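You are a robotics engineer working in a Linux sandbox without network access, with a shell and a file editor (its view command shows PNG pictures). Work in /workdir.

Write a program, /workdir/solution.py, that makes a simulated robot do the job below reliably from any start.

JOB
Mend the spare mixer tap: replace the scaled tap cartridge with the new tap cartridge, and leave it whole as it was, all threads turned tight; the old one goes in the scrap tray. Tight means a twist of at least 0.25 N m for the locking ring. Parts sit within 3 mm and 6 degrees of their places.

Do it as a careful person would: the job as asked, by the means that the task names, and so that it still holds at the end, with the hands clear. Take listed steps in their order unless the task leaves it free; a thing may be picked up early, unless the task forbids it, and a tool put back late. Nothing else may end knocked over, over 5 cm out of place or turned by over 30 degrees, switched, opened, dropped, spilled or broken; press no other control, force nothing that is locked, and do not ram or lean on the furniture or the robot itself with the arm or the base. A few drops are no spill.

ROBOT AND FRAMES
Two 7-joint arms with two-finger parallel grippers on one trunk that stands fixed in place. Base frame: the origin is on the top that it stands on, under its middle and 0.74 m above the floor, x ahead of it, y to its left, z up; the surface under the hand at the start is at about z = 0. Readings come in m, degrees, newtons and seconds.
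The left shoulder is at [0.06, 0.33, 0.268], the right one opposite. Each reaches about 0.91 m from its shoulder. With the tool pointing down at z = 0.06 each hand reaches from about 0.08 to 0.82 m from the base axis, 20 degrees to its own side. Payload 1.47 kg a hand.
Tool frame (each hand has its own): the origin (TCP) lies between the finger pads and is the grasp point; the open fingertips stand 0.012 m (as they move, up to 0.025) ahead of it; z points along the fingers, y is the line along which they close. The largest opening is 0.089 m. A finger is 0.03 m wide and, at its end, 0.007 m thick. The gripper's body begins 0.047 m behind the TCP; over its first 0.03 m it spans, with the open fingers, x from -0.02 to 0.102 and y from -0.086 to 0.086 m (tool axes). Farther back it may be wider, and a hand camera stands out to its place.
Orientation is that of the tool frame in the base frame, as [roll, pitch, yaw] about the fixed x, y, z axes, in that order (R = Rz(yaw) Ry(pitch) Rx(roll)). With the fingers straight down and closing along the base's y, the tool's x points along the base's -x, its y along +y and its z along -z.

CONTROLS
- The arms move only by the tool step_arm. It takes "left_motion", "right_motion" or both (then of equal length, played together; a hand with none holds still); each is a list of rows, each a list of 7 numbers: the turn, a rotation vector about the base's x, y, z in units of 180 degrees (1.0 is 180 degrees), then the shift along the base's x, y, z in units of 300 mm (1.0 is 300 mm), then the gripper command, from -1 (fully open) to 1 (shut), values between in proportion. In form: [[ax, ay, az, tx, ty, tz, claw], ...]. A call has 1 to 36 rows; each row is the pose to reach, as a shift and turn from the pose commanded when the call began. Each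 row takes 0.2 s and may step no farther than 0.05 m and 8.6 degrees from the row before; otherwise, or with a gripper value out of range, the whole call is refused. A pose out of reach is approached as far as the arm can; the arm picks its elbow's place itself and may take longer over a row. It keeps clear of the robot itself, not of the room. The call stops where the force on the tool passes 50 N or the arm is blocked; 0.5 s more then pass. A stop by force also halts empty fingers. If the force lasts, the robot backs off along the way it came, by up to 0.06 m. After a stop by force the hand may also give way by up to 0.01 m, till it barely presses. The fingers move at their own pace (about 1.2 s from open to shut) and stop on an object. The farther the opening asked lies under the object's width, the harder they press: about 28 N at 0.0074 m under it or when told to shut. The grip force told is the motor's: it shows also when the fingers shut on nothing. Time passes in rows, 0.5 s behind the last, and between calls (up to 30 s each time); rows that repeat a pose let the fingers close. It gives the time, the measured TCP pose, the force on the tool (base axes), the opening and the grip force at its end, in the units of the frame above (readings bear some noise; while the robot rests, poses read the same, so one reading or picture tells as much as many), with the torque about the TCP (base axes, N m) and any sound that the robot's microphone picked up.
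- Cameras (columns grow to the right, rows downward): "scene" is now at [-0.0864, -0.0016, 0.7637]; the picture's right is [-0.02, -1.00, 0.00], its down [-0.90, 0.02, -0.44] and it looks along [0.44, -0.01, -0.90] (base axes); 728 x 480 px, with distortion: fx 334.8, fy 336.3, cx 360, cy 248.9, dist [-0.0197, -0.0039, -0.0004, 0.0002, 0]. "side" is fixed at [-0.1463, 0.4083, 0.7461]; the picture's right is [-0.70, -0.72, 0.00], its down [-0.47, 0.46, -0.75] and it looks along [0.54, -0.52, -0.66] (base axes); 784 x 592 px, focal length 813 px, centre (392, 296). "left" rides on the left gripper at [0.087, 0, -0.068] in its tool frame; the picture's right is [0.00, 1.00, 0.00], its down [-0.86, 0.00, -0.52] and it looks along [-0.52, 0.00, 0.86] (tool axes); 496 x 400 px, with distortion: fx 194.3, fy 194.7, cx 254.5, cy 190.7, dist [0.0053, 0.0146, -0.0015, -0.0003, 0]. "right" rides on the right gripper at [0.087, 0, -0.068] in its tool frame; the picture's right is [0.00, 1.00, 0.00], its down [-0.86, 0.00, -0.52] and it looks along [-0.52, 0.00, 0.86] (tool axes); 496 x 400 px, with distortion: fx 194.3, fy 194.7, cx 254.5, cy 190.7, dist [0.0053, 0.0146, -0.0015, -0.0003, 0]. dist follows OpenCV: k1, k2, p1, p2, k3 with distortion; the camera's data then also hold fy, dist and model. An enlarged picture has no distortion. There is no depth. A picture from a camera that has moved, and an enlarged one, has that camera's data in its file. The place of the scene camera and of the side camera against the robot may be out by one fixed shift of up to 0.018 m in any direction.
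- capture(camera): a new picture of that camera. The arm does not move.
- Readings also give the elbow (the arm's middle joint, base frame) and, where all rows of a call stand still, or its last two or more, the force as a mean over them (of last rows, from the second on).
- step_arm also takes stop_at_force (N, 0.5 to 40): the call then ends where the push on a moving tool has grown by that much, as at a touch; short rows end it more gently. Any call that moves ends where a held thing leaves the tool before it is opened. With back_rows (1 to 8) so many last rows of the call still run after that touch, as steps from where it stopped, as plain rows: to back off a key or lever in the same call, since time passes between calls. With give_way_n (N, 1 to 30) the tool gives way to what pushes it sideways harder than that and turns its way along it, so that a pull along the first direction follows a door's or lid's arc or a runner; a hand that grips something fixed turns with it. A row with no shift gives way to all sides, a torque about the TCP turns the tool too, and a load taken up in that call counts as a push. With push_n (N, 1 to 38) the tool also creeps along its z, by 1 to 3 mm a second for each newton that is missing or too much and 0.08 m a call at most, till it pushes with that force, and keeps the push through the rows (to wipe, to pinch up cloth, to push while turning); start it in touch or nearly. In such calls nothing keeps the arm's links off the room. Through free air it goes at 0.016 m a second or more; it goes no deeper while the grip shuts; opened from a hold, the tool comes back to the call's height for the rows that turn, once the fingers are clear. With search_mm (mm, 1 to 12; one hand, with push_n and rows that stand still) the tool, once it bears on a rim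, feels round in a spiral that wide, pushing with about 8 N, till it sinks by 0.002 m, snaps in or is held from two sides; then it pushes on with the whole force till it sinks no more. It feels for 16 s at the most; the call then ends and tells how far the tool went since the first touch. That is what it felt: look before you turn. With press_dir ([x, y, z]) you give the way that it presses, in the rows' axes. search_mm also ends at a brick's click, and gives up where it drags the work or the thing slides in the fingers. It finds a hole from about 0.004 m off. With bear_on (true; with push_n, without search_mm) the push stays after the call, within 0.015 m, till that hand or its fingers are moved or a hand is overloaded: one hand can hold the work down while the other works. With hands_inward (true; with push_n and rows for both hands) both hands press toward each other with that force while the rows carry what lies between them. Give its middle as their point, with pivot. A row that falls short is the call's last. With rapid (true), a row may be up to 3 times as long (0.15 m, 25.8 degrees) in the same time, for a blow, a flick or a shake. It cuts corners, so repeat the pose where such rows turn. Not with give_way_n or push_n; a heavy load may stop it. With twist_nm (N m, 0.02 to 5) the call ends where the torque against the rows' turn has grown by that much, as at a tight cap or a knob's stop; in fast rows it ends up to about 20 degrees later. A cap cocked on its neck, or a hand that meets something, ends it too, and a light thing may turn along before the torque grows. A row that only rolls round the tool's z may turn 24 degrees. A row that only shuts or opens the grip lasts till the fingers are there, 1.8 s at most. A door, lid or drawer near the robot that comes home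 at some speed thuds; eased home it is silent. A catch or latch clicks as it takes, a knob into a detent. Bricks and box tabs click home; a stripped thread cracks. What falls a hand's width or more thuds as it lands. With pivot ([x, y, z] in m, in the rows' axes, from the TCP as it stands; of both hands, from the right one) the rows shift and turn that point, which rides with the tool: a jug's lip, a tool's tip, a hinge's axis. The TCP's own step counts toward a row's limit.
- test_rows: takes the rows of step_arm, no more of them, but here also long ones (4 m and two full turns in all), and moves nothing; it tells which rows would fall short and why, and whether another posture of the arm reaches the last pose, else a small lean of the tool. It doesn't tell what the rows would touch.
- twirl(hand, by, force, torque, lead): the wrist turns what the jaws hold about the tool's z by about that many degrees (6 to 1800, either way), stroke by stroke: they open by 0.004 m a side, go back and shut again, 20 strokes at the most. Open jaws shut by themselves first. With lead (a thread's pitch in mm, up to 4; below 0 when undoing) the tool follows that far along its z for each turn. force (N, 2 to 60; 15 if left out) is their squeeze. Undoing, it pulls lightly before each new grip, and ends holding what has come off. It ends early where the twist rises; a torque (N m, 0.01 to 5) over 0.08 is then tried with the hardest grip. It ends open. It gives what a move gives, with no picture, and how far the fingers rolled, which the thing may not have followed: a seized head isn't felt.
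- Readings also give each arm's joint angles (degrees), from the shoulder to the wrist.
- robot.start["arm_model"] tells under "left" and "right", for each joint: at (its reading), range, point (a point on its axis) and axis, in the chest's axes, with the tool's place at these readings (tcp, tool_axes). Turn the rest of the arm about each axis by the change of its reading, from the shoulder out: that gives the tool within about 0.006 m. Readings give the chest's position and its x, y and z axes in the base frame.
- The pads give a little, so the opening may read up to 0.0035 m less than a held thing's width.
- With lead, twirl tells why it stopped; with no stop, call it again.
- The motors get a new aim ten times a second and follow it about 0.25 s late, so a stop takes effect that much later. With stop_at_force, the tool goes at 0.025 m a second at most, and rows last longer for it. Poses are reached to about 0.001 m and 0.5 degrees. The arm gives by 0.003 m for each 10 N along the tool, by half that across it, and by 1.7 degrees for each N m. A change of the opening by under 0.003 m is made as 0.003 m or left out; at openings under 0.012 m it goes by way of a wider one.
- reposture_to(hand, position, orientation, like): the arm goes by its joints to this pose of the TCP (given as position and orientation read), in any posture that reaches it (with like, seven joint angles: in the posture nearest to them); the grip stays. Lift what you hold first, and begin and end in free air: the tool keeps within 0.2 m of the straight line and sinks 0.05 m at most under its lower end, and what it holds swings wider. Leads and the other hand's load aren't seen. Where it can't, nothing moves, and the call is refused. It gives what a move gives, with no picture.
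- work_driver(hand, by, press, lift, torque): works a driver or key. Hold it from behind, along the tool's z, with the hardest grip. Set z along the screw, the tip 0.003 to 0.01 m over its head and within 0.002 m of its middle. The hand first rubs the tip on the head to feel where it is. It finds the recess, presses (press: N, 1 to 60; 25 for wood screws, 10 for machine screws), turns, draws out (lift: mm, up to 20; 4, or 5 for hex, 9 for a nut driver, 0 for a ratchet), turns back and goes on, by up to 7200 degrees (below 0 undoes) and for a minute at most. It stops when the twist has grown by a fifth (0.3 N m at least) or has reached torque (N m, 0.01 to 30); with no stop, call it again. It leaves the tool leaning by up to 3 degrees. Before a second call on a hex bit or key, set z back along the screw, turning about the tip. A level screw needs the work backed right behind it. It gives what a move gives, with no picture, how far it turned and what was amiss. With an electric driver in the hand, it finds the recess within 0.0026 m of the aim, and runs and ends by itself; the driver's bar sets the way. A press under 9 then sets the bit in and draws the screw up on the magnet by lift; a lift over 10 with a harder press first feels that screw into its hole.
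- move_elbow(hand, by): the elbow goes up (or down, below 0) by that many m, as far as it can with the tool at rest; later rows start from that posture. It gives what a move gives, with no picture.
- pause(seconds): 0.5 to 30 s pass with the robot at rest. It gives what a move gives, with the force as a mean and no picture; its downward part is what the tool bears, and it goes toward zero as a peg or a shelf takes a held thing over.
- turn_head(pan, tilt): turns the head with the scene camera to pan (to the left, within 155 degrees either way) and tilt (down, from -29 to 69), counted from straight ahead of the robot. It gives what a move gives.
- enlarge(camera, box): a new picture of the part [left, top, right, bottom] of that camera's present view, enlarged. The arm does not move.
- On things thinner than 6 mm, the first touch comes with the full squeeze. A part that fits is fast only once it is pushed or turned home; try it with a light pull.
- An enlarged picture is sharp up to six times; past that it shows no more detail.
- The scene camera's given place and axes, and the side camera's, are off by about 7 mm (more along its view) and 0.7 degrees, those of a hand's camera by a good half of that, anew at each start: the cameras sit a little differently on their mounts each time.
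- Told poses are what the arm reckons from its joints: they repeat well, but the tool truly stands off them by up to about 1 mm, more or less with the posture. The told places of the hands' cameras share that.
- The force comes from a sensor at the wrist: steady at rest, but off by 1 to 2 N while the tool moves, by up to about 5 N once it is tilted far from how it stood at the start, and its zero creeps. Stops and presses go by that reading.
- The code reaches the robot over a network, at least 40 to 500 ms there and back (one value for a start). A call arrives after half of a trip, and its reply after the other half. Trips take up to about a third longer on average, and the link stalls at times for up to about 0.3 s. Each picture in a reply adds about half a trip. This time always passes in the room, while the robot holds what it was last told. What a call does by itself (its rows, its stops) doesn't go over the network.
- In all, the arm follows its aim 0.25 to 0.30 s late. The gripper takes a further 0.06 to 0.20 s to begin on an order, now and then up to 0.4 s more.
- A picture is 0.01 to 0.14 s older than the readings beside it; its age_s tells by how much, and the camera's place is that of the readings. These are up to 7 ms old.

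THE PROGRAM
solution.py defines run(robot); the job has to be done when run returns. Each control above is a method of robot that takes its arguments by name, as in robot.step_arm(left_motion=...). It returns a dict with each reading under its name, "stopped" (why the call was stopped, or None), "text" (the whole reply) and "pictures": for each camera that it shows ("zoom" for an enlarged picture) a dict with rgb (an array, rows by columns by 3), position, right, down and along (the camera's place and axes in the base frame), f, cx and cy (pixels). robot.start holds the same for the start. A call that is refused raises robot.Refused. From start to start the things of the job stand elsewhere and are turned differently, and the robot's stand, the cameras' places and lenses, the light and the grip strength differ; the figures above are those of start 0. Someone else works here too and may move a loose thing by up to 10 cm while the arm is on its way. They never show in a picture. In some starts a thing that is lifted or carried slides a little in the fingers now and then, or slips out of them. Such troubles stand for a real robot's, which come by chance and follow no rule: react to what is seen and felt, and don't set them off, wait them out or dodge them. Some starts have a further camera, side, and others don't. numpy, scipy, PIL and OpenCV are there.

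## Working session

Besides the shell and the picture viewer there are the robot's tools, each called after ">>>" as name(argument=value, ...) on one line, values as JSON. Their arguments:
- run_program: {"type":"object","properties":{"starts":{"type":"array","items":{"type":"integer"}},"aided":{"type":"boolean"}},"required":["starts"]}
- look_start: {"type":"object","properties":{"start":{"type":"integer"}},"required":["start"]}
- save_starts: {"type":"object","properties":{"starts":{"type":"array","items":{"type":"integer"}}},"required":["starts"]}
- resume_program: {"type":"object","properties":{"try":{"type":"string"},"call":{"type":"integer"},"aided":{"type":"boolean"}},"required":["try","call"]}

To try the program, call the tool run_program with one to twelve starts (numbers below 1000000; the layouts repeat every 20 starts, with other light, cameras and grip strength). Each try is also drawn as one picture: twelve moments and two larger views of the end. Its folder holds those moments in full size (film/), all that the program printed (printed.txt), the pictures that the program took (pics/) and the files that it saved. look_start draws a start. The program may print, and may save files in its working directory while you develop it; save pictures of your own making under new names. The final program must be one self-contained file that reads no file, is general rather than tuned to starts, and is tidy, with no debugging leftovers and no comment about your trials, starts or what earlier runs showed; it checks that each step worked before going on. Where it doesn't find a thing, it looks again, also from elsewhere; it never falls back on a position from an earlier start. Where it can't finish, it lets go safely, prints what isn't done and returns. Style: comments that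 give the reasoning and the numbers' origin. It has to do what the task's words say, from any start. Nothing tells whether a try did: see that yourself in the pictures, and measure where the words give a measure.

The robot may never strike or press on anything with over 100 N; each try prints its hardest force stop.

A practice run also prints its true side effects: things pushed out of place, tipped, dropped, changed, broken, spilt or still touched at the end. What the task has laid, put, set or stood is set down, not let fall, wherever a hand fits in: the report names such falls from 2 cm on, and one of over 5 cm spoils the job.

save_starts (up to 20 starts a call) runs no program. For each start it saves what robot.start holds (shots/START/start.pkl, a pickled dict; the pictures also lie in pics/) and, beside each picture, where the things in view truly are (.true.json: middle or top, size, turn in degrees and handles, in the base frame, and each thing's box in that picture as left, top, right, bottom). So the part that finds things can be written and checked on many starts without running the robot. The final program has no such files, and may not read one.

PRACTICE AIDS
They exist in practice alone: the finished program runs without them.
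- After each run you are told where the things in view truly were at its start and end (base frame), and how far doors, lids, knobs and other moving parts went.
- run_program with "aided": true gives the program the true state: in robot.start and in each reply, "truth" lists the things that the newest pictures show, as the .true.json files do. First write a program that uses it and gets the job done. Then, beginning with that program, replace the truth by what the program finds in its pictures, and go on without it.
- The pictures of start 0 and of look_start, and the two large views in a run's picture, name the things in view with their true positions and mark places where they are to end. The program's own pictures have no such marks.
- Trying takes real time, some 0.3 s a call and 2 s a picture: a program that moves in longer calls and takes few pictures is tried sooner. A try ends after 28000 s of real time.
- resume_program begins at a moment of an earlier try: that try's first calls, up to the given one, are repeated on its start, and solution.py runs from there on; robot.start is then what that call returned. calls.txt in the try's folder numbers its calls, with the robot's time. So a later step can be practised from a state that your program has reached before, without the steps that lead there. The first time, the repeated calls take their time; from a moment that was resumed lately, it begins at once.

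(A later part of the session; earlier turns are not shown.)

```bash
cd /workdir/dev/v3; cat p1_base.py p2_shapes.py
```

```text
"""Replace the cartridge of a mixer tap.

The handle, the dome cover, the locking ring and the old cartridge come off in that order, and
the parts go back on in reverse with the new cartridge. The left hand does the work. The right
one holds the loose-standing tap down while parts are pulled off, and helps to turn over a part
that has fallen on its head. Things are found by matching their known shapes to pictures, and
are measured again just before each grip. A step that goes wrong is taken up again from what a
new look shows.
"""
import functools
import heapq
import itertools
import operator
from collections import namedtuple

import cv2
import numpy as np
from scipy import ndimage
from scipy.optimize import least_squares
from scipy.spatial.transform import Rotation


class Mishap(Exception):
    """A step went wrong; it may be tried again after a new look."""


class Failed(Exception):
    """The job cannot go on."""


# ------------------------------------------------------------------ geometry
# Metres and degrees throughout; only the shapes are written in millimetres.

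MM = 0.001
AHEAD, LEFT, UP = np.eye(3)
STILL = np.zeros(3)


def wrap(angle):
    return (angle + 180) % 360 - 180


def heading(azimuth):
    return np.array([np.cos(np.radians(azimuth)), np.sin(np.radians(azimuth)), 0])


def bearing(vector):
    return float(np.degrees(np.arctan2(vector[1], vector[0])))


def length(vectors):
    return np.linalg.norm(vectors, axis=-1)


def apart(a, b):
    """Distance as seen from above."""
    return length((a - b)[..., :2])


def at(xy, z):
    return np.array([xy[0], xy[1], z])


def turn(axis, angle):
    return Rotation.from_rotvec(np.asarray(axis, float) * angle, degrees=True).as_matrix()


def pointing_down(azimuth):
    """Tool axes with the fingers down and the hand camera out toward this azimuth."""
    return np.column_stack([heading(azimuth), heading(azimuth - 90), -UP])


def grid(centre, reach, step):
    """Level square of points round a centre."""
    line = np.arange(-round(reach / step), round(reach / step) + 1) * step
    return centre + np.stack(np.meshgrid(line, line, [0]), -1).reshape(-1, 3)


class Pose:
    """A frame: its axes as columns, and its origin. Called on points, it carries them outward."""

    def __init__(self, rot, pos=STILL):
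        self.rot, self.pos = rot, pos

    def __matmul__(self, other):
        return Pose(self.rot @ other.rot, self.rot @ other.pos + self.pos)

    def __call__(self, points):
        return points @ self.rot.T + self.pos

    def inverse(self):
        return Pose(self.rot.T, -self.pos @ self.rot)

    def shifted(self, shift):
        return Pose(self.rot, self.pos + shift)

    def raised_to(self, height):
        return Pose(self.rot, at(self.pos, max(height, self.pos[2])))

    def turn_to(self, other):
        """Rotation vector, in the outer frame, that gives this frame the other's axes."""
        return Rotation.from_matrix(other.rot @ self.rot.T).as_rotvec(degrees=True)

    def is_near(self, other, distance, angle):
        return length(other.pos - self.pos) < distance and length(self.turn_to(other)) < angle

    @property
    def yaw(self):
        return bearing(self.rot[:, 0])

    @property
    def tilt(self):
        """Angle between the z axis and straight up."""
        return float(np.degrees(np.arccos(np.clip(self.rot[2, 2], -1, 1))))

    @property
    def plain(self):
        """Whether the z axis points straight up, straight down or level."""
        return abs(self.tilt - 90 * round(self.tilt / 90)) < 0.1

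    @property
    def lean(self):
        """Of a tool: the rotation vector that swings its fingers out from straight down."""
        return heading(bearing(self.rot[:, 2]) - 90) * (180 - self.tilt)

    @property
    def plumb_yaw(self):
        """Of a tool: its yaw once the fingers are swung back to straight down."""
        return bearing(turn(self.lean, -1) @ self.rot[:, 0])

    def back(self, distance):
        """Of a tool: drawn back along its fingers."""
        return self.shifted(-distance * self.rot[:, 2])


def upright(pos=STILL, yaw=0.0):
    return Pose(turn(UP, yaw), pos)


def yaws(start, stop, step):
    return [upright(yaw=yaw) for yaw in np.arange(start, stop, step)]


# -------------------------------------------------------------------- shapes
# Sizes are measured in enlarged pictures of the things, and checked against the finger gap.

# Colours as (log red/green, log blue/green, tolerance). Such ratios hardly change with the light.
COLOURS = {
    "green": (-0.16, -0.15, 0.14), "red": (0.90, -0.09, 0.45), "blue": (-0.50, 0.45, 0.50),
    "grey": (0.06, -0.04, 0.17), "brass": (0.27, -0.86, 0.32), "scale": (0.14, -0.26, 0.22),
    "wood": (0.27, -0.42, 0.2),
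}


def circle(r, z, y=0.0, count=12):
    """Points on a level circle."""
    angle = np.arange(count) * 2 * np.pi / count
    return np.column_stack([r * np.cos(angle), y + r * np.sin(angle), np.full(count, z)])


def flank(r, z):
    """Points round an upright cylinder, and its normals there."""
    return circle(r, z, count=24), circle(1, 0, count=24)


class Shape:
    """A rigid thing as a camera sees it: edges, solids and patches of colour."""

    def __init__(self, in_sight=0.4):
        self.in_sight = in_sight    # the share of its edges that a view must show for a full score
        self.edges = []     # (points, tangents, weight): edges fixed on the thing
        self.rods = []      # (start, end, radius, bore, weight): solid, with sides that show as edges
        self.boxes = []     # (low corner, high corner): solid
        self.patches = []   # (colour, points, normals): those on chrome have normals
        self.skins = {}

    def rim(self, r, z, weight=1.0, y=0.0):
        count = int(np.clip(2 * r, 10, 36))
        tangents = np.cross(UP, circle(1, 0, count=count))
        self.edges.append((circle(r, z, y, count) * MM, tangents, weight))
        return self

    def line(self, start, end, weight=1.0):
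        along = np.subtract(end, start)
        points = start + np.linspace(0.06, 0.94, 14)[:, None] * along
        self.edges.append((points * MM, np.tile(along / length(along), (14, 1)), weight))
        return self

    def frame(self, corners, weight=1.0):
        for start, end in zip(corners, np.roll(corners, 1, axis=0)):
            self.line(start, end, weight)
        return self

    def rod(self, start, end, r, weight=1.0, bore=0.0):
        self.rods.append((np.multiply(start, MM), np.multiply(end, MM), r * MM, bore * MM, weight))
        return self

    def wall(self, r, bottom, top, weight=1.0, bore=0.0):
        return self.rod((0, 0, bottom), (0, 0, top), r, weight, bore)

    def box(self, low, high):
        self.boxes.append((np.multiply(low, MM), np.multiply(high, MM)))
        return self

    def patch(self, colour, *points):
        self.patches.append((colour, np.vstack(points) * MM, None))
        return self

    def chrome(self, *faces, colour="grey"):
        """A patch on polished metal, from pairs of points and normals."""
        points, normals = zip(*(np.broadcast_arrays(*face) for face in faces))
        self.patches.append((colour, np.vstack(points) * MM, np.vstack(normals)))
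        return self

    def add(self, other, lift):
        self.edges += [(points + lift, tangents, weight) for points, tangents, weight in other.edges]
        self.rods += [(start + lift, end + lift, *rest) for start, end, *rest in other.rods]
        self.boxes += [(low + lift, high + lift) for low, high in other.boxes]
        self.patches += [(colour, points + lift, normals) for colour, points, normals in other.patches]
        return self

    def middle(self):
        points = np.vstack([edge[0] for edge in self.edges])
        return (points.min(0) + points.max(0)) / 2

    def extent(self):
        return length(np.ptp(np.vstack([edge[0] for edge in self.edges]), axis=0))

    def skin(self, step=0.004):
        """Points on the surfaces of the solids, at most step apart."""
        def spread(low, high):
            return np.linspace(low, high, int(np.ceil(length(np.atleast_1d(high - low)) / step)) + 1)
        if step not in self.skins:
            points = []
            for (low, high), face in itertools.product(self.boxes, range(3)):
                lines = [[a, b] if k == face else spread(a, b) for k, (a, b) in enumerate(zip(low, high))]
                points.append(np.stack(np.meshgrid(*lines), -1).reshape(-1, 3))
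            for start, end, r, bore, _ in self.rods:
                axes = Rotation.align_vectors([end - start], [UP])[0].as_matrix()
                hoop = circle(1, 0, count=int(np.ceil(2 * np.pi * r / step)) + 3) @ axes.T
                points += [middle + hoop * r for middle in spread(start, end)]
                points += [middle + hoop * inner for middle in (start, end) for inner in spread(bore, r)]
            self.skins[step] = np.vstack(points)
        return self.skins[step]

    def resting(self, rot):
        """The pose with these axes that has the middle over the origin and the lowest point at height 0."""
        return Pose(rot, -at(rot @ self.middle, (self.skin() @ rot[2]).min()))

    def touches(self, points, margin):
        """Whether any point comes this near to one of the boxes."""
        return any(((points > low - margin) & (points < high + margin)).all(-1).any() for low, high in self.boxes)

    def outline(self, eye):
        """Edge points, their tangents and weights, with the rods' sides as seen from eye."""
        edges = list(self.edges)
        for start, end, r, _, weight in self.rods:
            axis = (end - start) / length(end - start)
            toward = eye - start - axis * ((eye - start) @ axis)
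            if weight and length(toward) > r:
                graze = np.degrees(np.arccos(r / length(toward)))
                count = int(np.clip(length(end - start) / 0.003, 4, 14))
                middle = start + np.linspace(0.1, 0.9, count)[:, None] * (end - start)
                for side in (graze, -graze):
                    out = turn(axis, side) @ toward * r / length(toward)
                    edges.append((middle + out, np.tile(axis, (count, 1)), weight))
        return (np.vstack([edge[0] for edge in edges]), np.vstack([edge[1] for edge in edges]),
                np.concatenate([np.full(len(edge[0]), edge[2]) for edge in edges]))

    def spots(self, eye, up):
        """(colour, points) of the patches that eye sees. Chrome counts only where it mirrors what is
        above: elsewhere it takes the table's colour."""
        for colour, points, normals in self.patches:
            if normals is not None:
                rays = (eye - points) / length(eye - points)[:, None]
                points = points[2 * (rays * normals).sum(-1) * (normals @ up) - rays @ up > 0.3]
            yield colour, points[~self.hides(points, eye)]

    def hides(self, points, eye):
        """Which points have a solid between them and the eye.

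        Each ray is cut to the stretches that lie inside a solid: one for a box, and for a rod one
        on either side of its bore. The solids are taken a little small, so that they do not hide
        their own edges.
        """
        shrink, rays = 0.2 * MM, eye - points + 1e-9
        stretches = []
        for low, high in self.boxes:
            cuts = np.sort([(low + shrink - points) / rays, (high - shrink - points) / rays], axis=0)
            stretches.append((cuts[0].max(-1), cuts[1].min(-1)))
        for start, end, r, bore, _ in self.rods:
            axis = (end - start) / length(end - start)
            ends = [(start - points) @ axis + shrink, (end - points) @ axis - shrink]
            enter, leave = np.sort(ends / (rays @ axis), axis=0)
            out, across = np.cross(points - start, axis), np.cross(rays, axis)
            rate = (across ** 2).sum(-1)
            nearest = -(out * across).sum(-1) / rate
            outer, inner = (np.sqrt(np.maximum(nearest ** 2 - ((out ** 2).sum(-1) - radius ** 2) / rate, 0))
                            for radius in (r - shrink, bore + shrink))
            for near, far in ((nearest - outer, nearest - inner), (nearest + inner, nearest + outer)):
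                stretches.append((np.maximum(near, enter), np.minimum(far, leave)))
        first = 1.5 * MM / length(rays)
        return np.any([np.maximum(enter, first) < np.minimum(leave, 1) for enter, leave in stretches], axis=0)


def handle_shape():
    """x runs along the lever; the blue dot lies to its left."""
    shape = Shape(0.6).wall(22, 0, 27.4, 0.5).wall(18.6, 27, 31, 0)
    shape.rim(21.7, 0.2, 0.5).rim(22, 27.4).rim(18.6, 31).rim(7.3, 0, 1.5)
    shape.rim(2.5, 31, 2, y=8).rim(2.5, 31, 2, y=-8)
    for half, tip, levels in ((10, 89, (23, 28.4)), (8.5, 87.5, (21.4, 30))):      # the lever is chamfered
        shape.box((18, -half, levels[0]), (tip, half, levels[1]))
        for z in levels:
            shape.line((22, half, z), (86, half, z), 0.7).line((22, -half, z), (86, -half, z), 0.7)
            shape.line((tip, -6, z), (tip, 6, z), 0.3)
    spine = np.linspace((30, 0, 25.7), (82, 0, 25.7), 8)
    shape.chrome((circle(14, 31), UP), (circle(14, 0), -UP), flank(22, 7), flank(22, 17))
    shape.chrome(*[(spine + out, out / length(out)) for out in (10 * LEFT, -10 * LEFT, 4.3 * UP, -4.3 * UP)])
    return shape.chrome(([(0, 8, 31)], UP), colour="blue").chrome(([(0, -8, 31)], UP), colour="red")


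def dome_shape():
    shape = Shape(0.6).wall(27.5, 0, 22.8, 0.5, bore=24.5).wall(26.1, 22, 26, 0, bore=23)
    shape.wall(25, 25.5, 26.5, 0, bore=13.1).wall(21, 25.5, 27.6, 0, bore=13.1)
    shape.rim(27.4, 0.2, 0.6).rim(27.5, 22.8, 0.5).rim(26.1, 26).rim(13.1, 27.6, 1.5).rim(13.1, 25.8)
    return shape.chrome((circle(18, 28), UP), (circle(18, 25), -UP), flank(27.5, 11))


def ring_shape():
    shape = Shape(0.6).wall(24, 0, 16.5, bore=20.6).wall(22, 15, 18, 0, bore=12.6)
    shape.rim(24, 0).rim(24, 16.5, 0.5).rim(23.2, 17.6, 0.5).rim(12.6, 18).rim(20.6, 0).rim(12.6, 15, 0.5)
    return shape.patch("brass", circle(18.5, 18), circle(24, 8), circle(17, 15))


def cartridge_shape(body, head):
    shape = Shape(0.6).wall(16, 0, 2, 0).wall(17.5, 1, 37).wall(12, 36, 52.5).wall(10, 52, 54, 0).wall(4.5, 53, 74.4)
    shape.rim(16, 0).rim(17.5, 1.2, 0.5).rim(17.5, 3.7, 0.7).rim(17.5, 6.2, 0.7).rim(17.5, 37)
    shape.rim(12, 37.5).rim(12, 52.5).rim(11, 54.2).rim(4.5, 74.5, 2).rim(3, 76)
    shape.patch(body, circle(17.5, 15), circle(17.5, 28), circle(15, 37))
    return shape.patch(head, circle(8.5, 54), circle(12, 47))


def body_shape():
    """The bare tap on its block; x runs along the spout."""
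    shape = Shape().box((-60, -60, 0), (115, 60, 37))
    end_piece = Shape().wall(12, 78, 101, 0).wall(8.3, 101, 107, 0).rim(12, 101.5).rim(8.3, 107.3)
    for z, weight in ((37, 1.0), (0, 0.4)):
        shape.frame([(-60, -60, z), (115, -60, z), (115, 60, z), (-60, 60, z)], weight)
    shape.wall(27.5, 37, 132.3, 0.7).wall(20.6, 132, 146.8)
    shape.rim(30, 41, 0.7).rim(27.5, 132.3).rim(20.6, 134).rim(20.6, 146.8).rim(18.5, 147.6)
    shape.rod((27, 0, 78), (100, 0, 94), 11.4).add(end_piece, AHEAD * 0.1045)
    shape.chrome((np.linspace((40, 0, 92.6), (90, 0, 103.6), 8), UP))
    return shape.patch("brass", circle(20.6, 141))


def tray_shape(colour):
    shape = Shape().frame([(100, 100, 12), (100, -100, 12), (-100, -100, 12), (-100, 100, 12)])
    for low, high in ((-100, -93), (93, 100)):
        shape.box((low, -100, 0), (high, 100, 12)).box((-100, low, 0), (100, high, 12))
    return shape.patch(colour, grid(UP * 4, 80, 40))


def leaflet_shape():
    """A board that leans back along y from its foot edge, with its prop behind."""
    shape = Shape().frame([(-210, 0, 0), (210, 0, 0), (210, 135, 265), (-210, 135, 265)])
    for share in np.linspace(0.01, 1, 27):
        shape.box((-210, 135 * share, 265 * share - 10), (210, 193, 265 * share))
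    return shape.patch("grey", [(x, 135 * s, 265 * s) for x in (-195, 0, 195) for s in (0.05, 0.5, 0.95)])


def wall_shape():
    """The line where the table meets the wall; x points into the wall. That counts as 2 cm nearer."""
    shape, along = Shape().box((-20, -900, 895), (150, 900, 900)), range(-500, 500, 100)
    for y in along:
        shape.line((0, y, 0), (0, y + 100, 0))
    return shape.patch("wood", [(-50, y + 50, 0) for y in along]).patch("grey", [(0, y + 50, 60) for y in along])


def posts_shape():
    """The robot's own posts: those of the two arms, and that of the head, which leans back."""
    shape = Shape().wall(45, 0, 60, 0).box((0, -25, 0), (90, 25, 60)).rod((0, 0, 60), (-150, 0, 500), 25, 0)
    return shape.rod((60, 330, 0), (60, 330, 340), 70, 0).rod((60, -330, 0), (60, -330, 340), 70, 0)


def fingertips(gap):
    """How far the fingertips stand ahead of the TCP: they swing forward as they close."""
    return np.interp(gap, [0.024, 0.043, 0.055, 0.073, 0.089], [24.6, 23.4, 21.7, 17.5, 12]) * MM


@functools.cache
def hand_shape(gap, camera=True):
    """The gripper in its tool frame: fingers, knuckles, linkage, body, wrist and camera."""
    half, tip = gap / 2 / MM, fingertips(gap) / MM
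    shape = Shape()
    for side in (1, -1):
        for width, outer, back, front in ((15, 9, -20, tip), (15, 14, -20, tip - 18), (18, 30, -42, tip - 38)):
            low, high = sorted([side * half, side * (half + outer)])
            shape.box((-width, low, back), (width, high, front))
    shape.box((-20, -52 - 0.78 * half, -85), (20, 52 + 0.78 * half, -45)).box((-20, -49, -85), (35, 49, -47))
    shape.box((-35, -49, -160), (35, 49, -85)).box((-54, -16, -115), (-30, 16, -78)).wall(48, -300, -160, 0)
    return shape.box((0, -20, -97), (107, 20, -63)) if camera else shape


@functools.cache
def tap_shape(*parts):
    shape = body_shape()
    for part in parts:
        shape.add(part.shape, UP * part.seat)
    return shape


PARTS_TRAY, SCRAP_TRAY = tray_shape("green"), tray_shape("red")
LEAFLET, POSTS, WALL = leaflet_shape(), posts_shape(), wall_shape()
VEILED_TAP = body_shape().wall(36, 135, 190, 0)     # for when it is not known what lies on top
TRAY_FLOOR, BLOCK_TOP = 0.004, 0.037


# --------------------------------------------------------------------- parts

OPEN = 0.089        # the largest finger gap
SLACK = 0.018       # how much wider than a part the fingers open
CAMERA = np.array([0.087, 0, -0.068])       # in the tool frame

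FITTING, STANDING, CARRYING = range(3)      # what a grip is good for


class Grip(namedtuple("Grip", "pose width use cost")):
    """A tool pose, the finger gap there, what the grip is good for, and how much it is disliked."""

    def moved(self, by, cost=0.0):
        return self._replace(pose=by @ self.pose, cost=self.cost + cost)


@functools.cache
def hand_points(width):
    """Points on the gripper, both shut on this width and, unless that is nil, opened from it."""
    return np.vstack([hand_shape(gap).skin(0.012) for gap in (width, width and min(width + SLACK, OPEN))])


class Part:
    """A part of the tap; its origin is the middle of its bottom.

    width   the finger gap in the square grip from above, with which it is fitted
    reach   height of the TCP in that grip; the fingertips stay 2 to 4 mm clear of the table,
            or of the cartridge's shoulder
    seat    height of the part's bottom on the whole tap
    entry   height of its bottom when it can first touch the tap on its way down
    holds   (point, width, lines to close along), for gripping it when it has fallen
    """

    def __init__(self, name, shape, height, width, reach, seat, entry, holds, is_round=True):
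        self.name, self.shape, self.height, self.width, self.reach = name, shape, height, width, reach
        self.seat, self.entry, self.holds, self.is_round = seat, entry, holds, is_round

    def square_grip(self, azimuth):
        return Grip(Pose(pointing_down(azimuth), UP * self.reach), self.width, FITTING, 0.0)

    def square_grips(self):
        azimuths = range(0, 360, 15) if self.is_round else (0, 180, 15, -15, 165, 195)     # past the lever
        return [self.square_grip(azimuth) for azimuth in azimuths]

    def other_grips(self):
        """From all round each hold, deep and shallow, with the middle or the edge of the pads.

        The part can be stood up from a grip that keeps the hand above its bottom. Failing that, a
        grip from well below leaves its top free for the other hand.
        """
        grips = []
        for point, width, lines in self.holds:
            for line, angle, depth, aside in itertools.product(lines, range(0, 360, 15), (4, 10, 16), (0, 9, -9)):
                along = turn(line, angle) @ (AHEAD if line[2] else UP)
                rot = np.column_stack([np.cross(line, along), line, along])
                pose = Pose(rot, (point + rot @ (aside, 0, depth)) * MM).back(fingertips(width))
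                skin = pose.inverse()(self.shape.skin(0.006))
                if any(hand_shape(width + more).touches(skin, 0.002) for more in (0.006, SLACK)):
                    continue
                stands = length(pose.lean) < 50 and pose(hand_points(width))[:, 2].min() > 0.002
                cost = 1.5 + 0.003 * length(pose.lean) if stands else 2.5 + 0.04 * max(0, pose.tilt - 60)
                sight = pose(CAMERA) - self.shape.middle
                cost += 0.6 * (abs(sight[2]) > 0.87 * length(sight))    # seen end-on, its tilt cannot be told
                cost += 0.06 * abs(aside) - 0.02 * depth
                grips.append(Grip(pose, width, STANDING if stands else CARRYING, cost))
        return grips

    def levelled(self, pose):
        """The nearest stance that the part keeps on a level top. On its side, the handle dips by 8 degrees."""
        if self.is_round or not 45 < pose.tilt < 135:
            off = (pose.tilt + 45) % 90 - 45
            return self.shape.resting(turn(heading(bearing(pose.rot[:, 2]) - 90), off) @ pose.rot)
        return self.stances([90 * np.sign(pose.rot[2, 1])], [8], [pose.yaw])[0]

    def stances(self, rolls, pitches=(0,), headings=range(0, 360, 12)):
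        """The part rolled about its x axis, pitched and turned, on a floor at height 0."""
        attitudes = itertools.product(rolls, pitches, headings)
        if self.is_round:       # its heading counts only as far as its axis leans over
            counts = np.ceil(24 * np.sin(np.radians(rolls)) + 0.5).clip(0).astype(int)
            attitudes = [(roll, 0, 360 * k / count) for roll, count in zip(rolls, counts) for k in range(count)]
        return [self.shape.resting(Rotation.from_euler("xyz", angles, degrees=True).as_matrix())
                for angles in attitudes]


RADIAL = [heading(azimuth) for azimuth in range(0, 360, 15)]
HANDLE = Part("tap handle", handle_shape(), 0.031, 0.0435, 0.026, 0.166, 0.188, is_round=False,
              holds=[((0, 0, 13), 0.0435, RADIAL), ((0, 0, 15), 0.031, [UP, -UP]),
                     ((44, 0, 26), 0.02, [LEFT, -LEFT]), ((60, 0, 26), 0.02, [LEFT, -LEFT])])
DOME = Part("dome cover", dome_shape(), 0.028, 0.0548, 0.0255, 0.134, 0.156, [((0, 0, 11), 0.0548, RADIAL)])
RING = Part("locking ring", ring_shape(), 0.018, 0.0476, 0.0245, 0.137, 0.156, [((0, 0, 8), 0.0476, RADIAL)])
OLD, NEW = (Part(name, cartridge_shape(*colours), 0.076, 0.024, 0.065, 0.112, 0.148,
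                 [((0, 0, 22), 0.035, RADIAL), ((0, 0, 38), 0.076, [UP, -UP])])
            for name, colours in (("scaled cartridge", ("scale", "scale")), ("new cartridge", ("blue", "grey"))))
```

```bash
cd /workdir/dev/v3; cat p3_vision.py p4_robot.py
```

```text
# -------------------------------------------------------------------- vision
# A thing is found by laying its shape over a picture: the score is high where the picture has
# edges along the shape's edges and the right colours on its patches. A true match scores 0.4
# to 1, chance stays under 0.3.

Match = namedtuple("Match", "pose score")
NO_MATCH = Match(None, 0.0)
by_score = operator.attrgetter("score")


def sliding(by, yaw=0.0, rise=0.0):
    """The moves, as (shift, turn), by which a standing thing's pose may be off."""
    moves = [(AHEAD * by, STILL), (LEFT * by, STILL)]
    return moves + [(STILL, UP * yaw)] * bool(yaw) + [(UP * rise, STILL)] * bool(rise)


def tumbling(by, angle, axes=(AHEAD, LEFT, UP)):
    """The same for a thing that may lie any way."""
    return sliding(by, rise=by) + [(STILL, axis * angle) for axis in axes]


class View:
    """An undistorted picture with its camera, and the things known to stand in its way."""

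    def __init__(self, name, rgb, f, centre, camera, screens):
        self.name, self.rgb = name, rgb.astype(np.float32)
        self.f, self.centre, self.camera = f, np.array(centre), camera
        self.size = np.array(rgb.shape[1::-1])
        self.screens = [(shape, pose) for shape, pose in screens if self.covers(pose(shape.skin(0.012))).any()]
        self.maps = {}

    def pixels(self, points):
        seen = self.camera.inverse()(points)
        return seen[..., :2] / np.maximum(seen[..., 2:], MM) * self.f + self.centre

    def covers(self, points):
        pixels = self.pixels(points)
        return ((pixels > 2) & (pixels < self.size - 3)).all(-1)

    def shows(self, points, but=None):
        """Which points are in the picture and not hidden by any thing but this one."""
        shown = self.covers(points)
        for shape, pose in self.screens:
            if shape is not but:
                local = pose.inverse()
                shown &= ~shape.hides(local(points), local(self.camera.pos))
        return shown

    def sample(self, image, points):
        """Values of a picture-sized array at a table of points; 0 outside the picture."""
        return cv2.remap(image, self.pixels(points).astype(np.float32), None, cv2.INTER_LINEAR)

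    def hues(self):
        red, green, blue = cv2.split(np.log(cv2.GaussianBlur(self.rgb, (0, 0), 1) + 4))
        return np.dstack([red - green, blue - green])

    def colour(self, name):
        """1 where the picture has this colour, falling to 0 beyond its tolerance."""
        if name not in self.maps:
            off = length(self.hues() - COLOURS[name][:2]) / COLOURS[name][2]
            glare = self.rgb.max(-1) > 250      # a burnt-out pixel may be of any colour
            self.maps[name] = np.maximum(1 / (1 + off ** 4), 0.6 * glare).astype(np.float32)
        return self.maps[name]

    def edges(self, blur):
        """Edge direction as a doubled angle, so that light-dark and dark-light count alike.

        Strength is taken against the neighbourhood, as chrome gives faint and glaring edges
        side by side. The floor of 0.04 keeps wood grain and picture noise from counting.
        """
        blur = 2 ** (round(2 * np.log2(max(blur, 0.8))) / 2)
        if blur not in self.maps:
            image = cv2.GaussianBlur(np.log(self.rgb + 20), (0, 0), blur)
            image = 2 * image - image.mean(-1, keepdims=True)     # hue counts double
            dy, dx = (slope * blur for slope in np.gradient(image, axis=(0, 1)))
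            xx, yy, xy = (dx * dx).sum(-1), (dy * dy).sum(-1), (dx * dy).sum(-1)
            level = 0.3 * (xx + yy) + 1.2 * cv2.GaussianBlur(xx + yy, (0, 0), 2 * blur) + 0.04 ** 2
            self.maps[blur] = np.dstack([(xx - yy) / level, 2 * xy / level]).astype(np.float32)
        return self.maps[blur]

    def scorer(self, shape, pose, grain, judging=True, screened=True):
        """A function that rates poses near this one, with edges blurred to about grain.

        In judging, colours count too, and the scores of unlike poses can be compared.
        """
        eye = pose.inverse()(self.camera.pos)
        scale = self.f / max(self.camera.inverse()(pose(shape.middle))[2], 0.05)

        def shown(local):
            return (self.shows if screened else self.covers)(pose(local))
        outline = shape.outline(eye)
        points, tangents, weights = (column[~shape.hides(outline[0], eye)] for column in outline)
        pixels, kept = self.pixels(pose(points)), shown(points)
        if kept.sum() < 25:
            return lambda rots, places: np.zeros(len(places))
        if judging:     # edges that fall together in the picture count once
            _, cells, counts = np.unique(pixels // (0.004 * scale) @ (1, 1e4), return_inverse=True, return_counts=True)
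            weights = weights / counts[cells]
        # A few edges fit anywhere by chance, so a thing that shows few cannot score high.
        weights = weights * kept / (max(weights[kept].sum(), shape.in_sight * weights.sum()) + 4)
        step = self.pixels(pose(points + tangents * MM)) - pixels
        angle = 2 * np.arctan2(step[:, 1], step[:, 0])
        points, wanted = points[kept], (-np.column_stack([np.cos(angle), np.sin(angle)]) * weights[:, None])[kept]
        edges = self.edges(grain * scale)
        patches = [(self.colour(name), spots[shown(spots)]) for name, spots in shape.spots(eye, pose.rot[2]) if judging]

        def score(rots, places):
            def placed(local):
                return local @ np.swapaxes(rots, -1, -2) + places[:, None]
            fit = np.einsum("pnk,nk->p", self.sample(edges, placed(points)), wanted)
            hues = [self.sample(image, placed(spots)).mean(1) for image, spots in patches if len(spots)]
            return fit * (0.25 + 0.75 * np.mean(hues, 0) if hues else 0.6)
        return score

    def refine(self, shape, pose, moves, coarse, fine):
        """Best pose nearby: clouds of poses shrink round their best members, on ever sharper edges."""
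        random, pivot = np.random.default_rng(0), UP * shape.middle[2]
        moves = np.array([np.r_[shift, spin] for shift, spin in moves], float)
        for grain, width in zip(np.geomspace(coarse, fine, 3), (1, 0.5, 0.25)):
            score = self.scorer(shape, pose, grain, judging=False)
            middle, spread = np.zeros(len(moves)), np.eye(len(moves)) * width ** 2
            for _ in range(2 + len(moves)):
                cloud = random.multivariate_normal(middle, spread, 40 * len(moves))
                cloud[0] = middle
                rots = Rotation.from_rotvec((cloud @ moves)[:, 3:], degrees=True).as_matrix() @ pose.rot
                places = pose(pivot) - rots @ pivot + (cloud @ moves)[:, :3]
                best = np.argsort(-score(rots, places), kind="stable")[:len(cloud) // 8]
                off = cloud[best] - middle
                middle, spread = cloud[best].mean(0), 0.8 * off.T @ off / len(best) + 0.1 * spread
            pose = Pose(rots[best[0]], places[best[0]])
        return Match(pose, float(self.scorer(shape, pose, fine)(pose.rot, pose.pos[None])[0]))

    def search(self, shape, stances, places, step, moves, fine=0.0003, keep=4):
        """Try every stance shifted to every place (step apart) and refine the best few; best first.

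        The outline changes with the line of sight, so it is drawn anew for each tile of places
        that spans some 15 degrees of the view.
        """
        places = places[self.covers(places + stances[0](shape.middle))]
        if not len(places):
            return [NO_MATCH]
        span = max(0.09, 0.27 * length(places + stances[0].pos - self.camera.pos).min())
        tiles = np.unique((places - places.min(0)) // span, axis=0, return_inverse=True)[1].ravel()
        rated = np.zeros((len(stances), len(places)))
        for (row, stance), tile in itertools.product(enumerate(stances), np.unique(tiles)):
            some = places[tiles == tile]
            score = self.scorer(shape, stance.shifted(some.mean(0)), step / 2, screened=not tiles.any())
            rated[row, tiles == tile] = score(stance.rot, some + stance.pos)
        found, rots = [], np.array([stance.rot for stance in stances])
        while len(found) < keep and rated.max() > 0:
            row, column = np.unravel_index(rated.argmax(), rated.shape)
            alike = np.einsum("rij,ij->r", rots, rots[row]) > 2.7      # within 30 degrees
            rated[np.ix_(alike, length(places - places[column]) < 2.5 * step)] = 0
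            found.append(self.refine(shape, stances[row].shifted(places[column]), moves, max(step / 2, fine), fine))
        return sorted(found, key=by_score, reverse=True) or [NO_MATCH]


# --------------------------------------------------------------------- robot

GIVE = np.array([0.15, 0.15, 0.3]) * MM     # how far a hand that points down gives, per newton


class Rig:
    """The robot, with its latest readings and the sounds heard so far."""

    def __init__(self, robot):
        self.robot, self.readings, self.sounds = robot, robot.start, []

    def call(self, control, **arguments):
        reply = getattr(self.robot, control)(**arguments)
        if "left_position" in reply:
            self.readings = reply
        self.sounds += [line for line in reply["text"].splitlines() if line.startswith("heard")]
        return reply


class Hand:
    """One arm's readings, plain moves and reach."""

    def __init__(self, rig, name):
        self.rig, self.name, self.side = rig, name, 1 if name == "left" else -1
        self.shoulder = np.array([0.06, 0.33 * self.side, 0.268])
        self.asked_gap = self.gap if self.read("finger_force") < 5 else 0.0
        self.tare()

    def read(self, what):
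        return self.rig.readings[f"{self.name}_{what}"]

    @property
    def pose(self):
        rot = Rotation.from_euler("xyz", self.read("orientation"), degrees=True).as_matrix()
        return Pose(rot, np.array(self.read("position")))

    @property
    def gap(self):
        return self.read("finger_gap")

    def tare(self):
        """The wrist sensor's zero creeps, so it is taken anew just before each contact."""
        self.zero = np.r_[self.read("contact_force"), self.read("wrist_torque")]

    @property
    def force(self):
        return self.read("contact_force") - self.zero[:3]

    @property
    def twist(self):
        return self.read("wrist_torque")[2] - self.zero[5]

    def row(self, shift, spin):
        claw = np.clip(1 - 2 * self.asked_gap / OPEN, -1, 1)
        return [float(value) for value in (*np.divide(spin, 180), *np.divide(shift, 0.3), claw)]

    def move(self, shift=STILL, spin=STILL, gap=None, step=0.025, rate=8, rest=0, **stops):
        """Shift and turn, step and rate to a row, then rest some rows. Tells why it stopped."""
        if gap is not None:
            self.asked_gap = gap
        count = int(np.clip(np.ceil(max(length(shift) / step, length(spin) / rate)), 1, 36 - rest))
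        shares = np.minimum(np.arange(1, count + rest + 1) / count, 1)
        rows = [self.row(share * shift, share * spin) for share in shares]
        return self.rig.call("step_arm", **{self.name + "_motion": rows}, **stops)["stopped"]

    def go(self, pose, **how):
        return self.move(pose.pos - self.pose.pos, self.pose.turn_to(pose), **how)

    def reposture(self, pose, like):
        angles = Rotation.from_matrix(pose.rot).as_euler("xyz", degrees=True)
        self.rig.call("reposture_to", hand=self.name, position=list(pose.pos), orientation=list(angles), like=like)

    def settle(self, pose):
        """Work off the last millimetre, which a long move leaves."""
        for _ in range(3):
            if not self.pose.is_near(pose, 0.8 * MM, 0.5):
                self.go(pose, rest=1)

    def yield_and_feed(self, rise):
        """Go up or down a little, and sideways as far as the work pushes the hand."""
        self.move(at(np.clip(self.force, -8, 8) * GIVE, rise), rest=2)
        return self.force[2]

    def load(self, push=0.0):
        """Move till the hand presses down with this force, and with none sideways."""
        for _ in range(6):
            excess = self.force - UP * push
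            if length(excess) < 4:
                return
            self.move(np.clip(excess, -14, 14) * GIVE, rest=2)

    def azimuth(self, pos):
        return bearing(pos - self.shoulder)

    def wrist(self, pose):
        """In the arm model the wrist lies 0.247 m behind the TCP and 0.076 m off the tool's axis."""
        return pose(0.076 * heading(bearing(pose.inverse()(self.shoulder))) - 0.247 * UP)

    def forearm(self, pose):
        """Points under the forearm. It is 0.351 m long, the upper arm 0.298 m, and the elbow is up."""
        wrist = self.wrist(pose)
        span = length(wrist - self.shoulder)
        along = (span ** 2 + 0.298 ** 2 - 0.351 ** 2) / (2 * span)
        elbow = self.shoulder + (wrist - self.shoulder) * along / span + UP * np.sqrt(max(0.298 ** 2 - along ** 2, 0))
        girth = np.vstack([circle(50, 0), circle(35, -35), (0, 0, -50)]) * MM
        return (np.linspace(wrist, elbow, 10)[:, None] + girth).reshape(-1, 3)

    def roll(self, pose):
        """The last joint's angle at a pose, give or take the elbow's swing."""
        return wrap(pose.plumb_yaw - self.azimuth(self.wrist(pose)))

    def strain(self, pose):
        """How ill a pose suits the arm, which spans 0.18 to 0.64 m from shoulder to wrist.

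        A tool that leans outward comes in line with the forearm, where the wrist spins wildly.
        """
        roll, span = abs(self.roll(pose)), length(self.wrist(pose) - self.shoulder)
        if roll > 155 or not 0.18 < span < 0.64:
            return np.inf
        outward = pose.rot[:, 2] @ heading(self.azimuth(self.wrist(pose)))
        return 0.0003 * roll + 3 * max(0, 0.24 - span, span - 0.59) + max(0, outward - 0.3)

    def route(self, start, end, least=1):
        """Poses along a straight line, turning the way round that the last joint allows.

        They are near enough together for a plain turn to lead from each to the next.
        """
        first = self.azimuth(self.wrist(start)) + self.side * self.read("joint angles")[6]
        first += wrap(start.plumb_yaw - first)
        sweep = self.azimuth(self.wrist(end)) + self.roll(end) - first
        piece = 170 if max(length(start.lean), length(end.lean)) < 10 else 60
        shares = np.linspace(0, 1, max(least, int(abs(sweep) // piece) + 1) + 1)[1:]
        return [Pose(turn(start.lean + share * (end.lean - start.lean), 1) @ pointing_down(first + share * sweep),
                     start.pos + share * (end.pos - start.pos)) for share in shares]

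    def reaches(self, poses):
        """Whether the arm can go through these poses. Turns add up, also beyond half a turn."""
        rows, last = [], STILL
        for pose in poses:
            spin = self.pose.turn_to(pose)
            other_way = spin * (1 - 360 / max(length(spin), 1e-6))
            last = spin if length(spin - last) < length(other_way - last) else other_way
            rows.append(self.row(pose.pos - self.pose.pos, last))
        return "every row is in reach" in self.rig.call("test_rows", **{self.name + "_motion": rows})["text"]


class Eyes:
    """Takes views with the scene camera and the left hand's camera."""

    def __init__(self, rig, hand):
        self.rig, self.hand = rig, hand
        self.wide = {name: rig.readings["pictures"][name] for name in ("scene", "left")}
        self.mount = hand.pose.inverse() @ self.told(self.wide["left"])
        self.fix = upright()        # how the hand camera sits against its told pose
        self.head_shift = STILL     # the same for the scene camera, along the table

    @staticmethod
    def told(picture):
        axes = np.column_stack([picture["right"], picture["down"], picture["along"]])
        return Pose(Rotation.from_matrix(axes).as_matrix(), np.array(picture["position"]))

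    def view(self, name, picture, rgb, screens):
        camera = self.told(picture) @ self.fix if name == "left" else self.told(picture).shifted(self.head_shift)
        return View(name, rgb, picture["f"], (picture["cx"], picture["cy"]), camera, screens)

    def look(self, name, screens=()):
        picture = self.wide[name] = self.rig.call("capture", camera=name)["pictures"][name]
        plain = np.array([[picture["f"], 0, picture["cx"]], [0, picture["f"], picture["cy"]], [0, 0, 1]])
        lens = plain.copy()
        lens[1, 1] = picture.get("fy", picture["f"])
        bend = cv2.initUndistortRectifyMap(lens, np.array(picture.get("dist", np.zeros(5)), float), None,
                                           plain, picture["rgb"].shape[1::-1], cv2.CV_32FC1)
        rgb = cv2.remap(picture["rgb"], *bend, cv2.INTER_LINEAR, borderMode=cv2.BORDER_REPLICATE)
        return self.view(name, picture, rgb, screens)

    def zoom(self, name, point, size, screens=()):
        """An enlarged view, about size metres high, round a point."""
        wide = self.wide[name]
        camera = self.hand.pose @ self.mount @ self.fix if name == "left" else self.told(wide).shifted(self.head_shift)
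        seen = camera.inverse()(point)
        scale, bounds = wide["f"] / max(seen[2], 0.05), np.array(wide["rgb"].shape[1::-1])
        half = bounds * np.clip(size * scale / bounds[1], 1 / 6, 0.9) / 2     # sharp up to six times
        middle = np.clip(seen[:2] * scale + (wide["cx"], wide["cy"]), half, bounds - half)
        box = [int(value) for value in (*(middle - half), *(middle + half))]
        picture = self.rig.call("enlarge", camera=name, box=box)["pictures"]["zoom"]
        return self.view(name, picture, picture["rgb"], screens)

    def calibrate(self, sightings):
        """Correct the hand camera's pose so that several (view, pose) of the fitted handle agree.

        The camera is out by about 4 mm and 0.4 degrees, far more than the parts' play allows.
        Gives the tap's pose and the misfit that is left.
        """
        marks = circle(20, 31, count=4) * MM

        def fix(x):
            return Pose(Rotation.from_rotvec(x[3:6], degrees=True).as_matrix(), x[:3] * MM)

        def handle(x):
            return upright(at(x[6:8] * MM, HANDLE.seat), x[8])

        def misfits(x):
            errors = []
            for view, pose in sightings:
                seen = view.camera.inverse()(pose(marks))
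                due = (view.camera @ self.fix.inverse() @ fix(x)).inverse()(handle(x)(marks))
                errors.append((due * seen[:, 2:] / due[:, 2:] - seen)[:, :2] / (0.1 * MM))
            return np.r_[np.ravel(errors), x[:3] / 4, x[3:6] / 0.4]
        first = sightings[0][1]
        result = least_squares(misfits, np.r_[np.zeros(6), first.pos[:2] / MM, first.yaw])
        self.fix = fix(result.x)
        return handle(result.x).shifted(-UP * HANDLE.seat), np.std(result.fun[:-6]) * 0.1 * MM
```

```bash
cd /workdir/dev/v3; cat p5_scene.py
```

```text
# --------------------------------------------------------------------- scene

TRAVEL = 0.25           # TCP height at which a held part clears the tap
STAND_OFF = 0.065       # a part is looked at from this far behind its grip
PARKED = [16, -41, -26, 126, -16, 92, -91]     # joint angles of a parked arm, as read


class Scene:
    """What is known to be where."""

    def __init__(self):
        self.tap = None                             # pose of the tap
        self.fitted = [OLD, RING, DOME, HANDLE]     # the parts that sit square on it, from the bottom up
        self.loose = {}                             # part -> pose, of those that stand or lie about
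        self.around = {POSTS: upright()}            # shape -> pose, of trays and leaflet
        self.arms = []

    def things(self, *but):
        """(shape, pose) of all things, hands and carried parts but those named."""
        things = [(shape, pose) for shape, pose in self.around.items() if shape not in but]
        things += [(part.shape, pose) for part, pose in self.loose.items() if part not in but]
        if self.tap and "tap" not in but:
            things.append((tap_shape(*(part for part in self.fitted if part not in but)), self.tap))
        for arm in self.arms:
            if arm not in but:
                things.append((hand_shape(arm.gap), arm.pose))
                if arm.held and arm.held not in but:
                    things.append((arm.held.shape, arm.held_pose))
        return things

    def floor(self, places):
        """Height of what a thing would stand on at these places."""
        heights = np.zeros(np.shape(places)[:-1])
        for tray in (PARTS_TRAY, SCRAP_TRAY):
            if tray in self.around:
                inside = np.abs(self.around[tray].inverse()(places)[..., :2]).max(-1) < 0.1
                heights = np.where(inside, TRAY_FLOOR, heights)
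        if self.tap:
            local = self.tap.inverse()(places)
            inside = (local[..., 0] > -0.06) & (local[..., 0] < 0.115) & (np.abs(local[..., 1]) < 0.06)
            heights = np.where(inside, BLOCK_TOP, heights)
        return heights

    def grounded(self, places):
        return places + UP * (self.floor(places) - places[..., 2])[..., None]

    def headroom(self, grip):
        """How far the hand stays above the floor in a grip."""
        points = grip.pose(hand_points(grip.width))
        return (points[:, 2] - self.floor(points)).min()

    def vacant(self, points):
        """Which points are neither in the wall, nor under the leaflet, nor in a loose part."""
        vacant = np.ones(len(points), bool)
        if WALL in self.around:
            vacant &= self.around[WALL].inverse()(points)[:, 0] < 0
        if LEAFLET in self.around:      # it leans back by 27 degrees, and a falling part may shift it
            x, y, z = self.around[LEAFLET].inverse()(points).T
            vacant &= (np.abs(x) > 0.21) | (y < 0.51 * z + 0.015) | (y > 0.17)
        for part, pose in self.loose.items():
            vacant &= length(points - pose(UP * part.height / 2)) > 0.018
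        return vacant

    def could_lie(self, part, pose):
        """Whether a part in this pose rests on the floor, and is not sunk into anything."""
        points = pose(part.shape.skin())
        inner = (points + points.mean(0)) / 2
        return (self.vacant(inner).all() and apart(inner, self.tap.pos).min() > 0.02
                and (inner[:, 2] - self.floor(inner)).min() > -0.004
                and (points[:, 2] - self.floor(points)).min() < 0.012)

    def lies_on_tap(self, part):
        """Whether a loose part has come to rest on top of the tap."""
        return part in self.loose and self.loose[part](part.shape.middle)[2] > 0.11

    def in_scrap(self, part):
        middle = self.around[SCRAP_TRAY].inverse()(self.loose[part](part.shape.middle))
        return np.abs(middle[:2]).max() < 0.085 and middle[2] < 0.05


class Room:
    """How near points come to some things. Each thing counts as solid down to the table, so a
    hand that is clear at some pose is clear all the way up from there."""

    CELL, CORNER, COUNT = 0.0025, np.array([-0.2, -0.7]), np.array([440, 600])
    SPREADS = np.arange(12) * CELL

    def __init__(self, things):
        tops = np.full(self.COUNT, -1, np.float32)
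        for shape, pose in things:
            points = pose(shape.skin())
            np.maximum.at(tops, self.cells(points), points[:, 2])
        # The map of heights, with the things grown sideways by one cell after another.
        self.tops = np.array([cv2.dilate(tops, cv2.getStructuringElement(cv2.MORPH_ELLIPSE, (2 * k + 3,) * 2))
                              for k in range(len(self.SPREADS))])

    def cells(self, points):
        return tuple(np.clip(np.rint((points[:, :2] - self.CORNER) / self.CELL).astype(int), 0, self.COUNT - 1).T)

    def clearance(self, points):
        """Heights are known better than places, so they are given 2 mm."""
        x, y = self.cells(points)
        near = points[:, 2] - self.tops[-1, x, y] < 0.03
        above = points[near, 2] - self.tops[:, x[near], y[near]] + 0.002
        return np.maximum(above, self.SPREADS[:, None]).min(initial=0.03)

    def bulk(self, place):
        """Mean height of what stands within a hand's width of a place."""
        return self.tops[0][self.cells(grid(place, 0.07, 0.01))].clip(0).mean()


class Arm(Hand):
    """A hand that minds the things around it and the part that it carries."""

    def __init__(self, rig, name, scene):
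        super().__init__(rig, name)
        self.scene = scene
        self.grip = None        # the grip last taken
        self.in_hand = None     # the gripped part's pose in the tool frame
        self.held = None        # the part, while it is carried
        scene.arms.append(self)

    @property
    def held_pose(self):
        return self.pose @ self.in_hand

    @property
    def gripping(self):
        """The pads give, so the gap may read up to 3.5 mm under the part's width."""
        return bool(self.grip) and self.asked_gap == 0 and abs(self.gap - self.grip.width) < 0.004

    def check_hold(self):
        if self.held and not self.gripping:
            raise Mishap(f"the {self.held.name} left the fingers")

    def points(self, pose, width):
        """Points on the forearm, the hand and what it carries, were the tool at this pose."""
        points = [self.forearm(pose), pose(hand_points(width))]
        return np.vstack(points + [(pose @ self.in_hand)(self.held.shape.skin(0.01))] if self.held else points)

    def steer(self, pose, exact=True, **how):
        """Move where the hand should meet nothing."""
        stopped = self.go(pose, **how)
        self.check_hold()
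        if stopped:
            raise Mishap(f"the {self.name} hand met something on its way")
        if exact and length(self.pose.pos - pose.pos) > 0.01:
            raise Mishap(f"the {self.name} arm fell short")

    def rise(self, height=TRAVEL):
        if self.pose.pos[2] < height - 0.005:
            self.steer(self.pose.raised_to(height), step=0.015 if self.held else 0.025)

    def detour(self, start, end, least=1):
        """A route on which the hand turns only where its camera swings clear of the wall."""
        wall = self.scene.around.get(WALL)
        first, last = (pose.shifted(-wall.rot[:, 0] * (wall.inverse()(pose.pos)[0] + 0.16))
                       if wall and wall.inverse()(pose.pos)[0] > -0.15 else pose for pose in (start, end))
        return [first] * (first is not start) + self.route(first, last, least) + [end] * (last is not end)

    def cross(self, poses, gap=None):
        """Go straight up, then across to above the first pose, at the lowest height that clears all.

        Nothing moves unless the arm can go on from there through the poses; tells whether it can.
        """
        room, width = Room(self.scene.things(self)), max(self.gap, gap or 0)
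        for height in np.arange(TRAVEL, 0.38, 0.04):
            start, end = self.pose.raised_to(height), poses[0].raised_to(height)
            clear = min(room.clearance(self.points(way, width)) for way in self.detour(start, end, 30))
            if clear > 0.014:
                break
        if clear < min(0.0035, room.clearance(self.points(start, width))):
            return False
        if not self.reaches([start, *self.detour(start, end, 6), *poses]):
            return False
        self.rise(height)
        for way in self.detour(start, end):
            self.steer(way, gap=gap)
        return True

    def travel(self, pose, gap=None):
        if not self.cross([pose], gap):
            raise Mishap(f"the {self.name} arm cannot go where it should")
        if not self.pose.is_near(pose, 0.002, 0.5):
            self.steer(pose)

    def choose(self, grips, room, back=0.0, margin=0.0035):
        """Take the cheapest of these grips that is clear and in reach, and go above the pose that
        lies so far back from it. None if there is none.

        Clearance takes long to reckon, so it is added to a grip's cost only once that is the lowest.
        """
        queue = [(grip.cost + self.strain(grip.pose), False, index) for index, grip in enumerate(grips)]
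        queue, refused = sorted(entry for entry in queue if entry[0] < np.inf), []
        while queue and len(refused) < 12:
            cost, reckoned, index = heapq.heappop(queue)
            pose, width = grips[index][:2]
            if any(pose.is_near(other, 0.03, 25) for other in refused):
                continue
            if not reckoned:
                clear = min(room.clearance(self.points(pose.back(share * STAND_OFF), width)) for share in (0, 0.4, 1))
                if clear > margin:
                    heapq.heappush(queue, (cost + 20 * max(0, 0.025 - clear), True, index))
            elif self.cross([pose.back(back), pose], None if self.held else min(width + SLACK, OPEN)):
                return grips[index]
            else:
                refused.append(pose)
        return None

    def hover(self, point, height, *rolls):
        """Bring the hand over a point, or near that, at the first of these rolls that the arm can
        take; tells whether it could. Empty fingers open, so as not to hide the point."""
        azimuth, out = self.azimuth(point), np.clip(apart(point, self.shoulder), 0.25, 0.62)
        for short, roll in itertools.product((0, 0.08), rolls):
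            pose = Pose(pointing_down(azimuth + roll), at(self.shoulder + heading(azimuth) * (out - short), height))
            if self.held is HANDLE:     # its lever hides what lies straight below
                pose = pose.shifted(0.09 * pose.rot[:, 1] * np.sign(pose.rot[:, 1] @ (self.shoulder - pose.pos)))
            if self.cross([pose], None if self.held else OPEN):
                if Room(self.scene.things(self)).clearance(self.points(pose, self.gap)) < 0.01:
                    pose = self.pose
                self.steer(pose, rest=1)      # at rest, as a picture is a little older than its pose
                return True
        return False

    def park(self):
        """Out to the side, above the leaflet's top and out of the scene camera's way."""
        place = np.array([0.33, 0.45 * self.side, 0.36])
        pose = Pose(pointing_down(self.azimuth(place) - 110 * self.side), place)
        if not self.pose.is_near(pose, 0.01, 3):
            start = self.pose.raised_to(0.33)
            for way in [start, *self.detour(start, pose)]:
                self.steer(way, exact=False)
            if self.read("joint angles")[5] < 20 or not self.pose.is_near(pose, 0.01, 3):
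                self.reposture(pose, PARKED)        # the wrist has flipped over on the way
            if self.read("elbow")[2] < 0.45:        # it sinks outward little by little, toward the side wall
                self.rig.call("move_elbow", hand=self.name, by=0.3)

    def close_on(self, part, pose, grip):
        """Come in round a part from the stand-off, feeling for anything in the way, and grip."""
        self.grip = grip
        self.settle(grip.pose.back(STAND_OFF))
        self.steer(grip.pose, step=0.005, stop_at_force=6)
        self.settle(grip.pose)
        self.tare()
        self.move(gap=0)
        if not self.gripping:
            raise Mishap(f"the fingers missed the {part.name}")
        self.in_hand = self.pose.inverse() @ pose

    def let_go(self):
        """Take the load off, open, and draw back along the fingers."""
        self.load(0)
        self.held = None
        self.move(gap=min(max(self.gap, self.grip.width) + SLACK, OPEN))
        self.steer(self.pose.back(STAND_OFF), step=0.02, rest=1)

    def get_clear(self):
        """After a mishap: keep a part that is still carried, let go of all else, and go up."""
        if not self.gripping or self.held in self.scene.fitted:
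            self.held = None
        if self.grip and not self.held:
            if self.asked_gap == 0:
                self.let_go()
            elif self.pose.is_near(self.grip.pose, STAND_OFF, 10):
                self.go(self.pose.back(STAND_OFF), step=0.02)
        self.rise()
```

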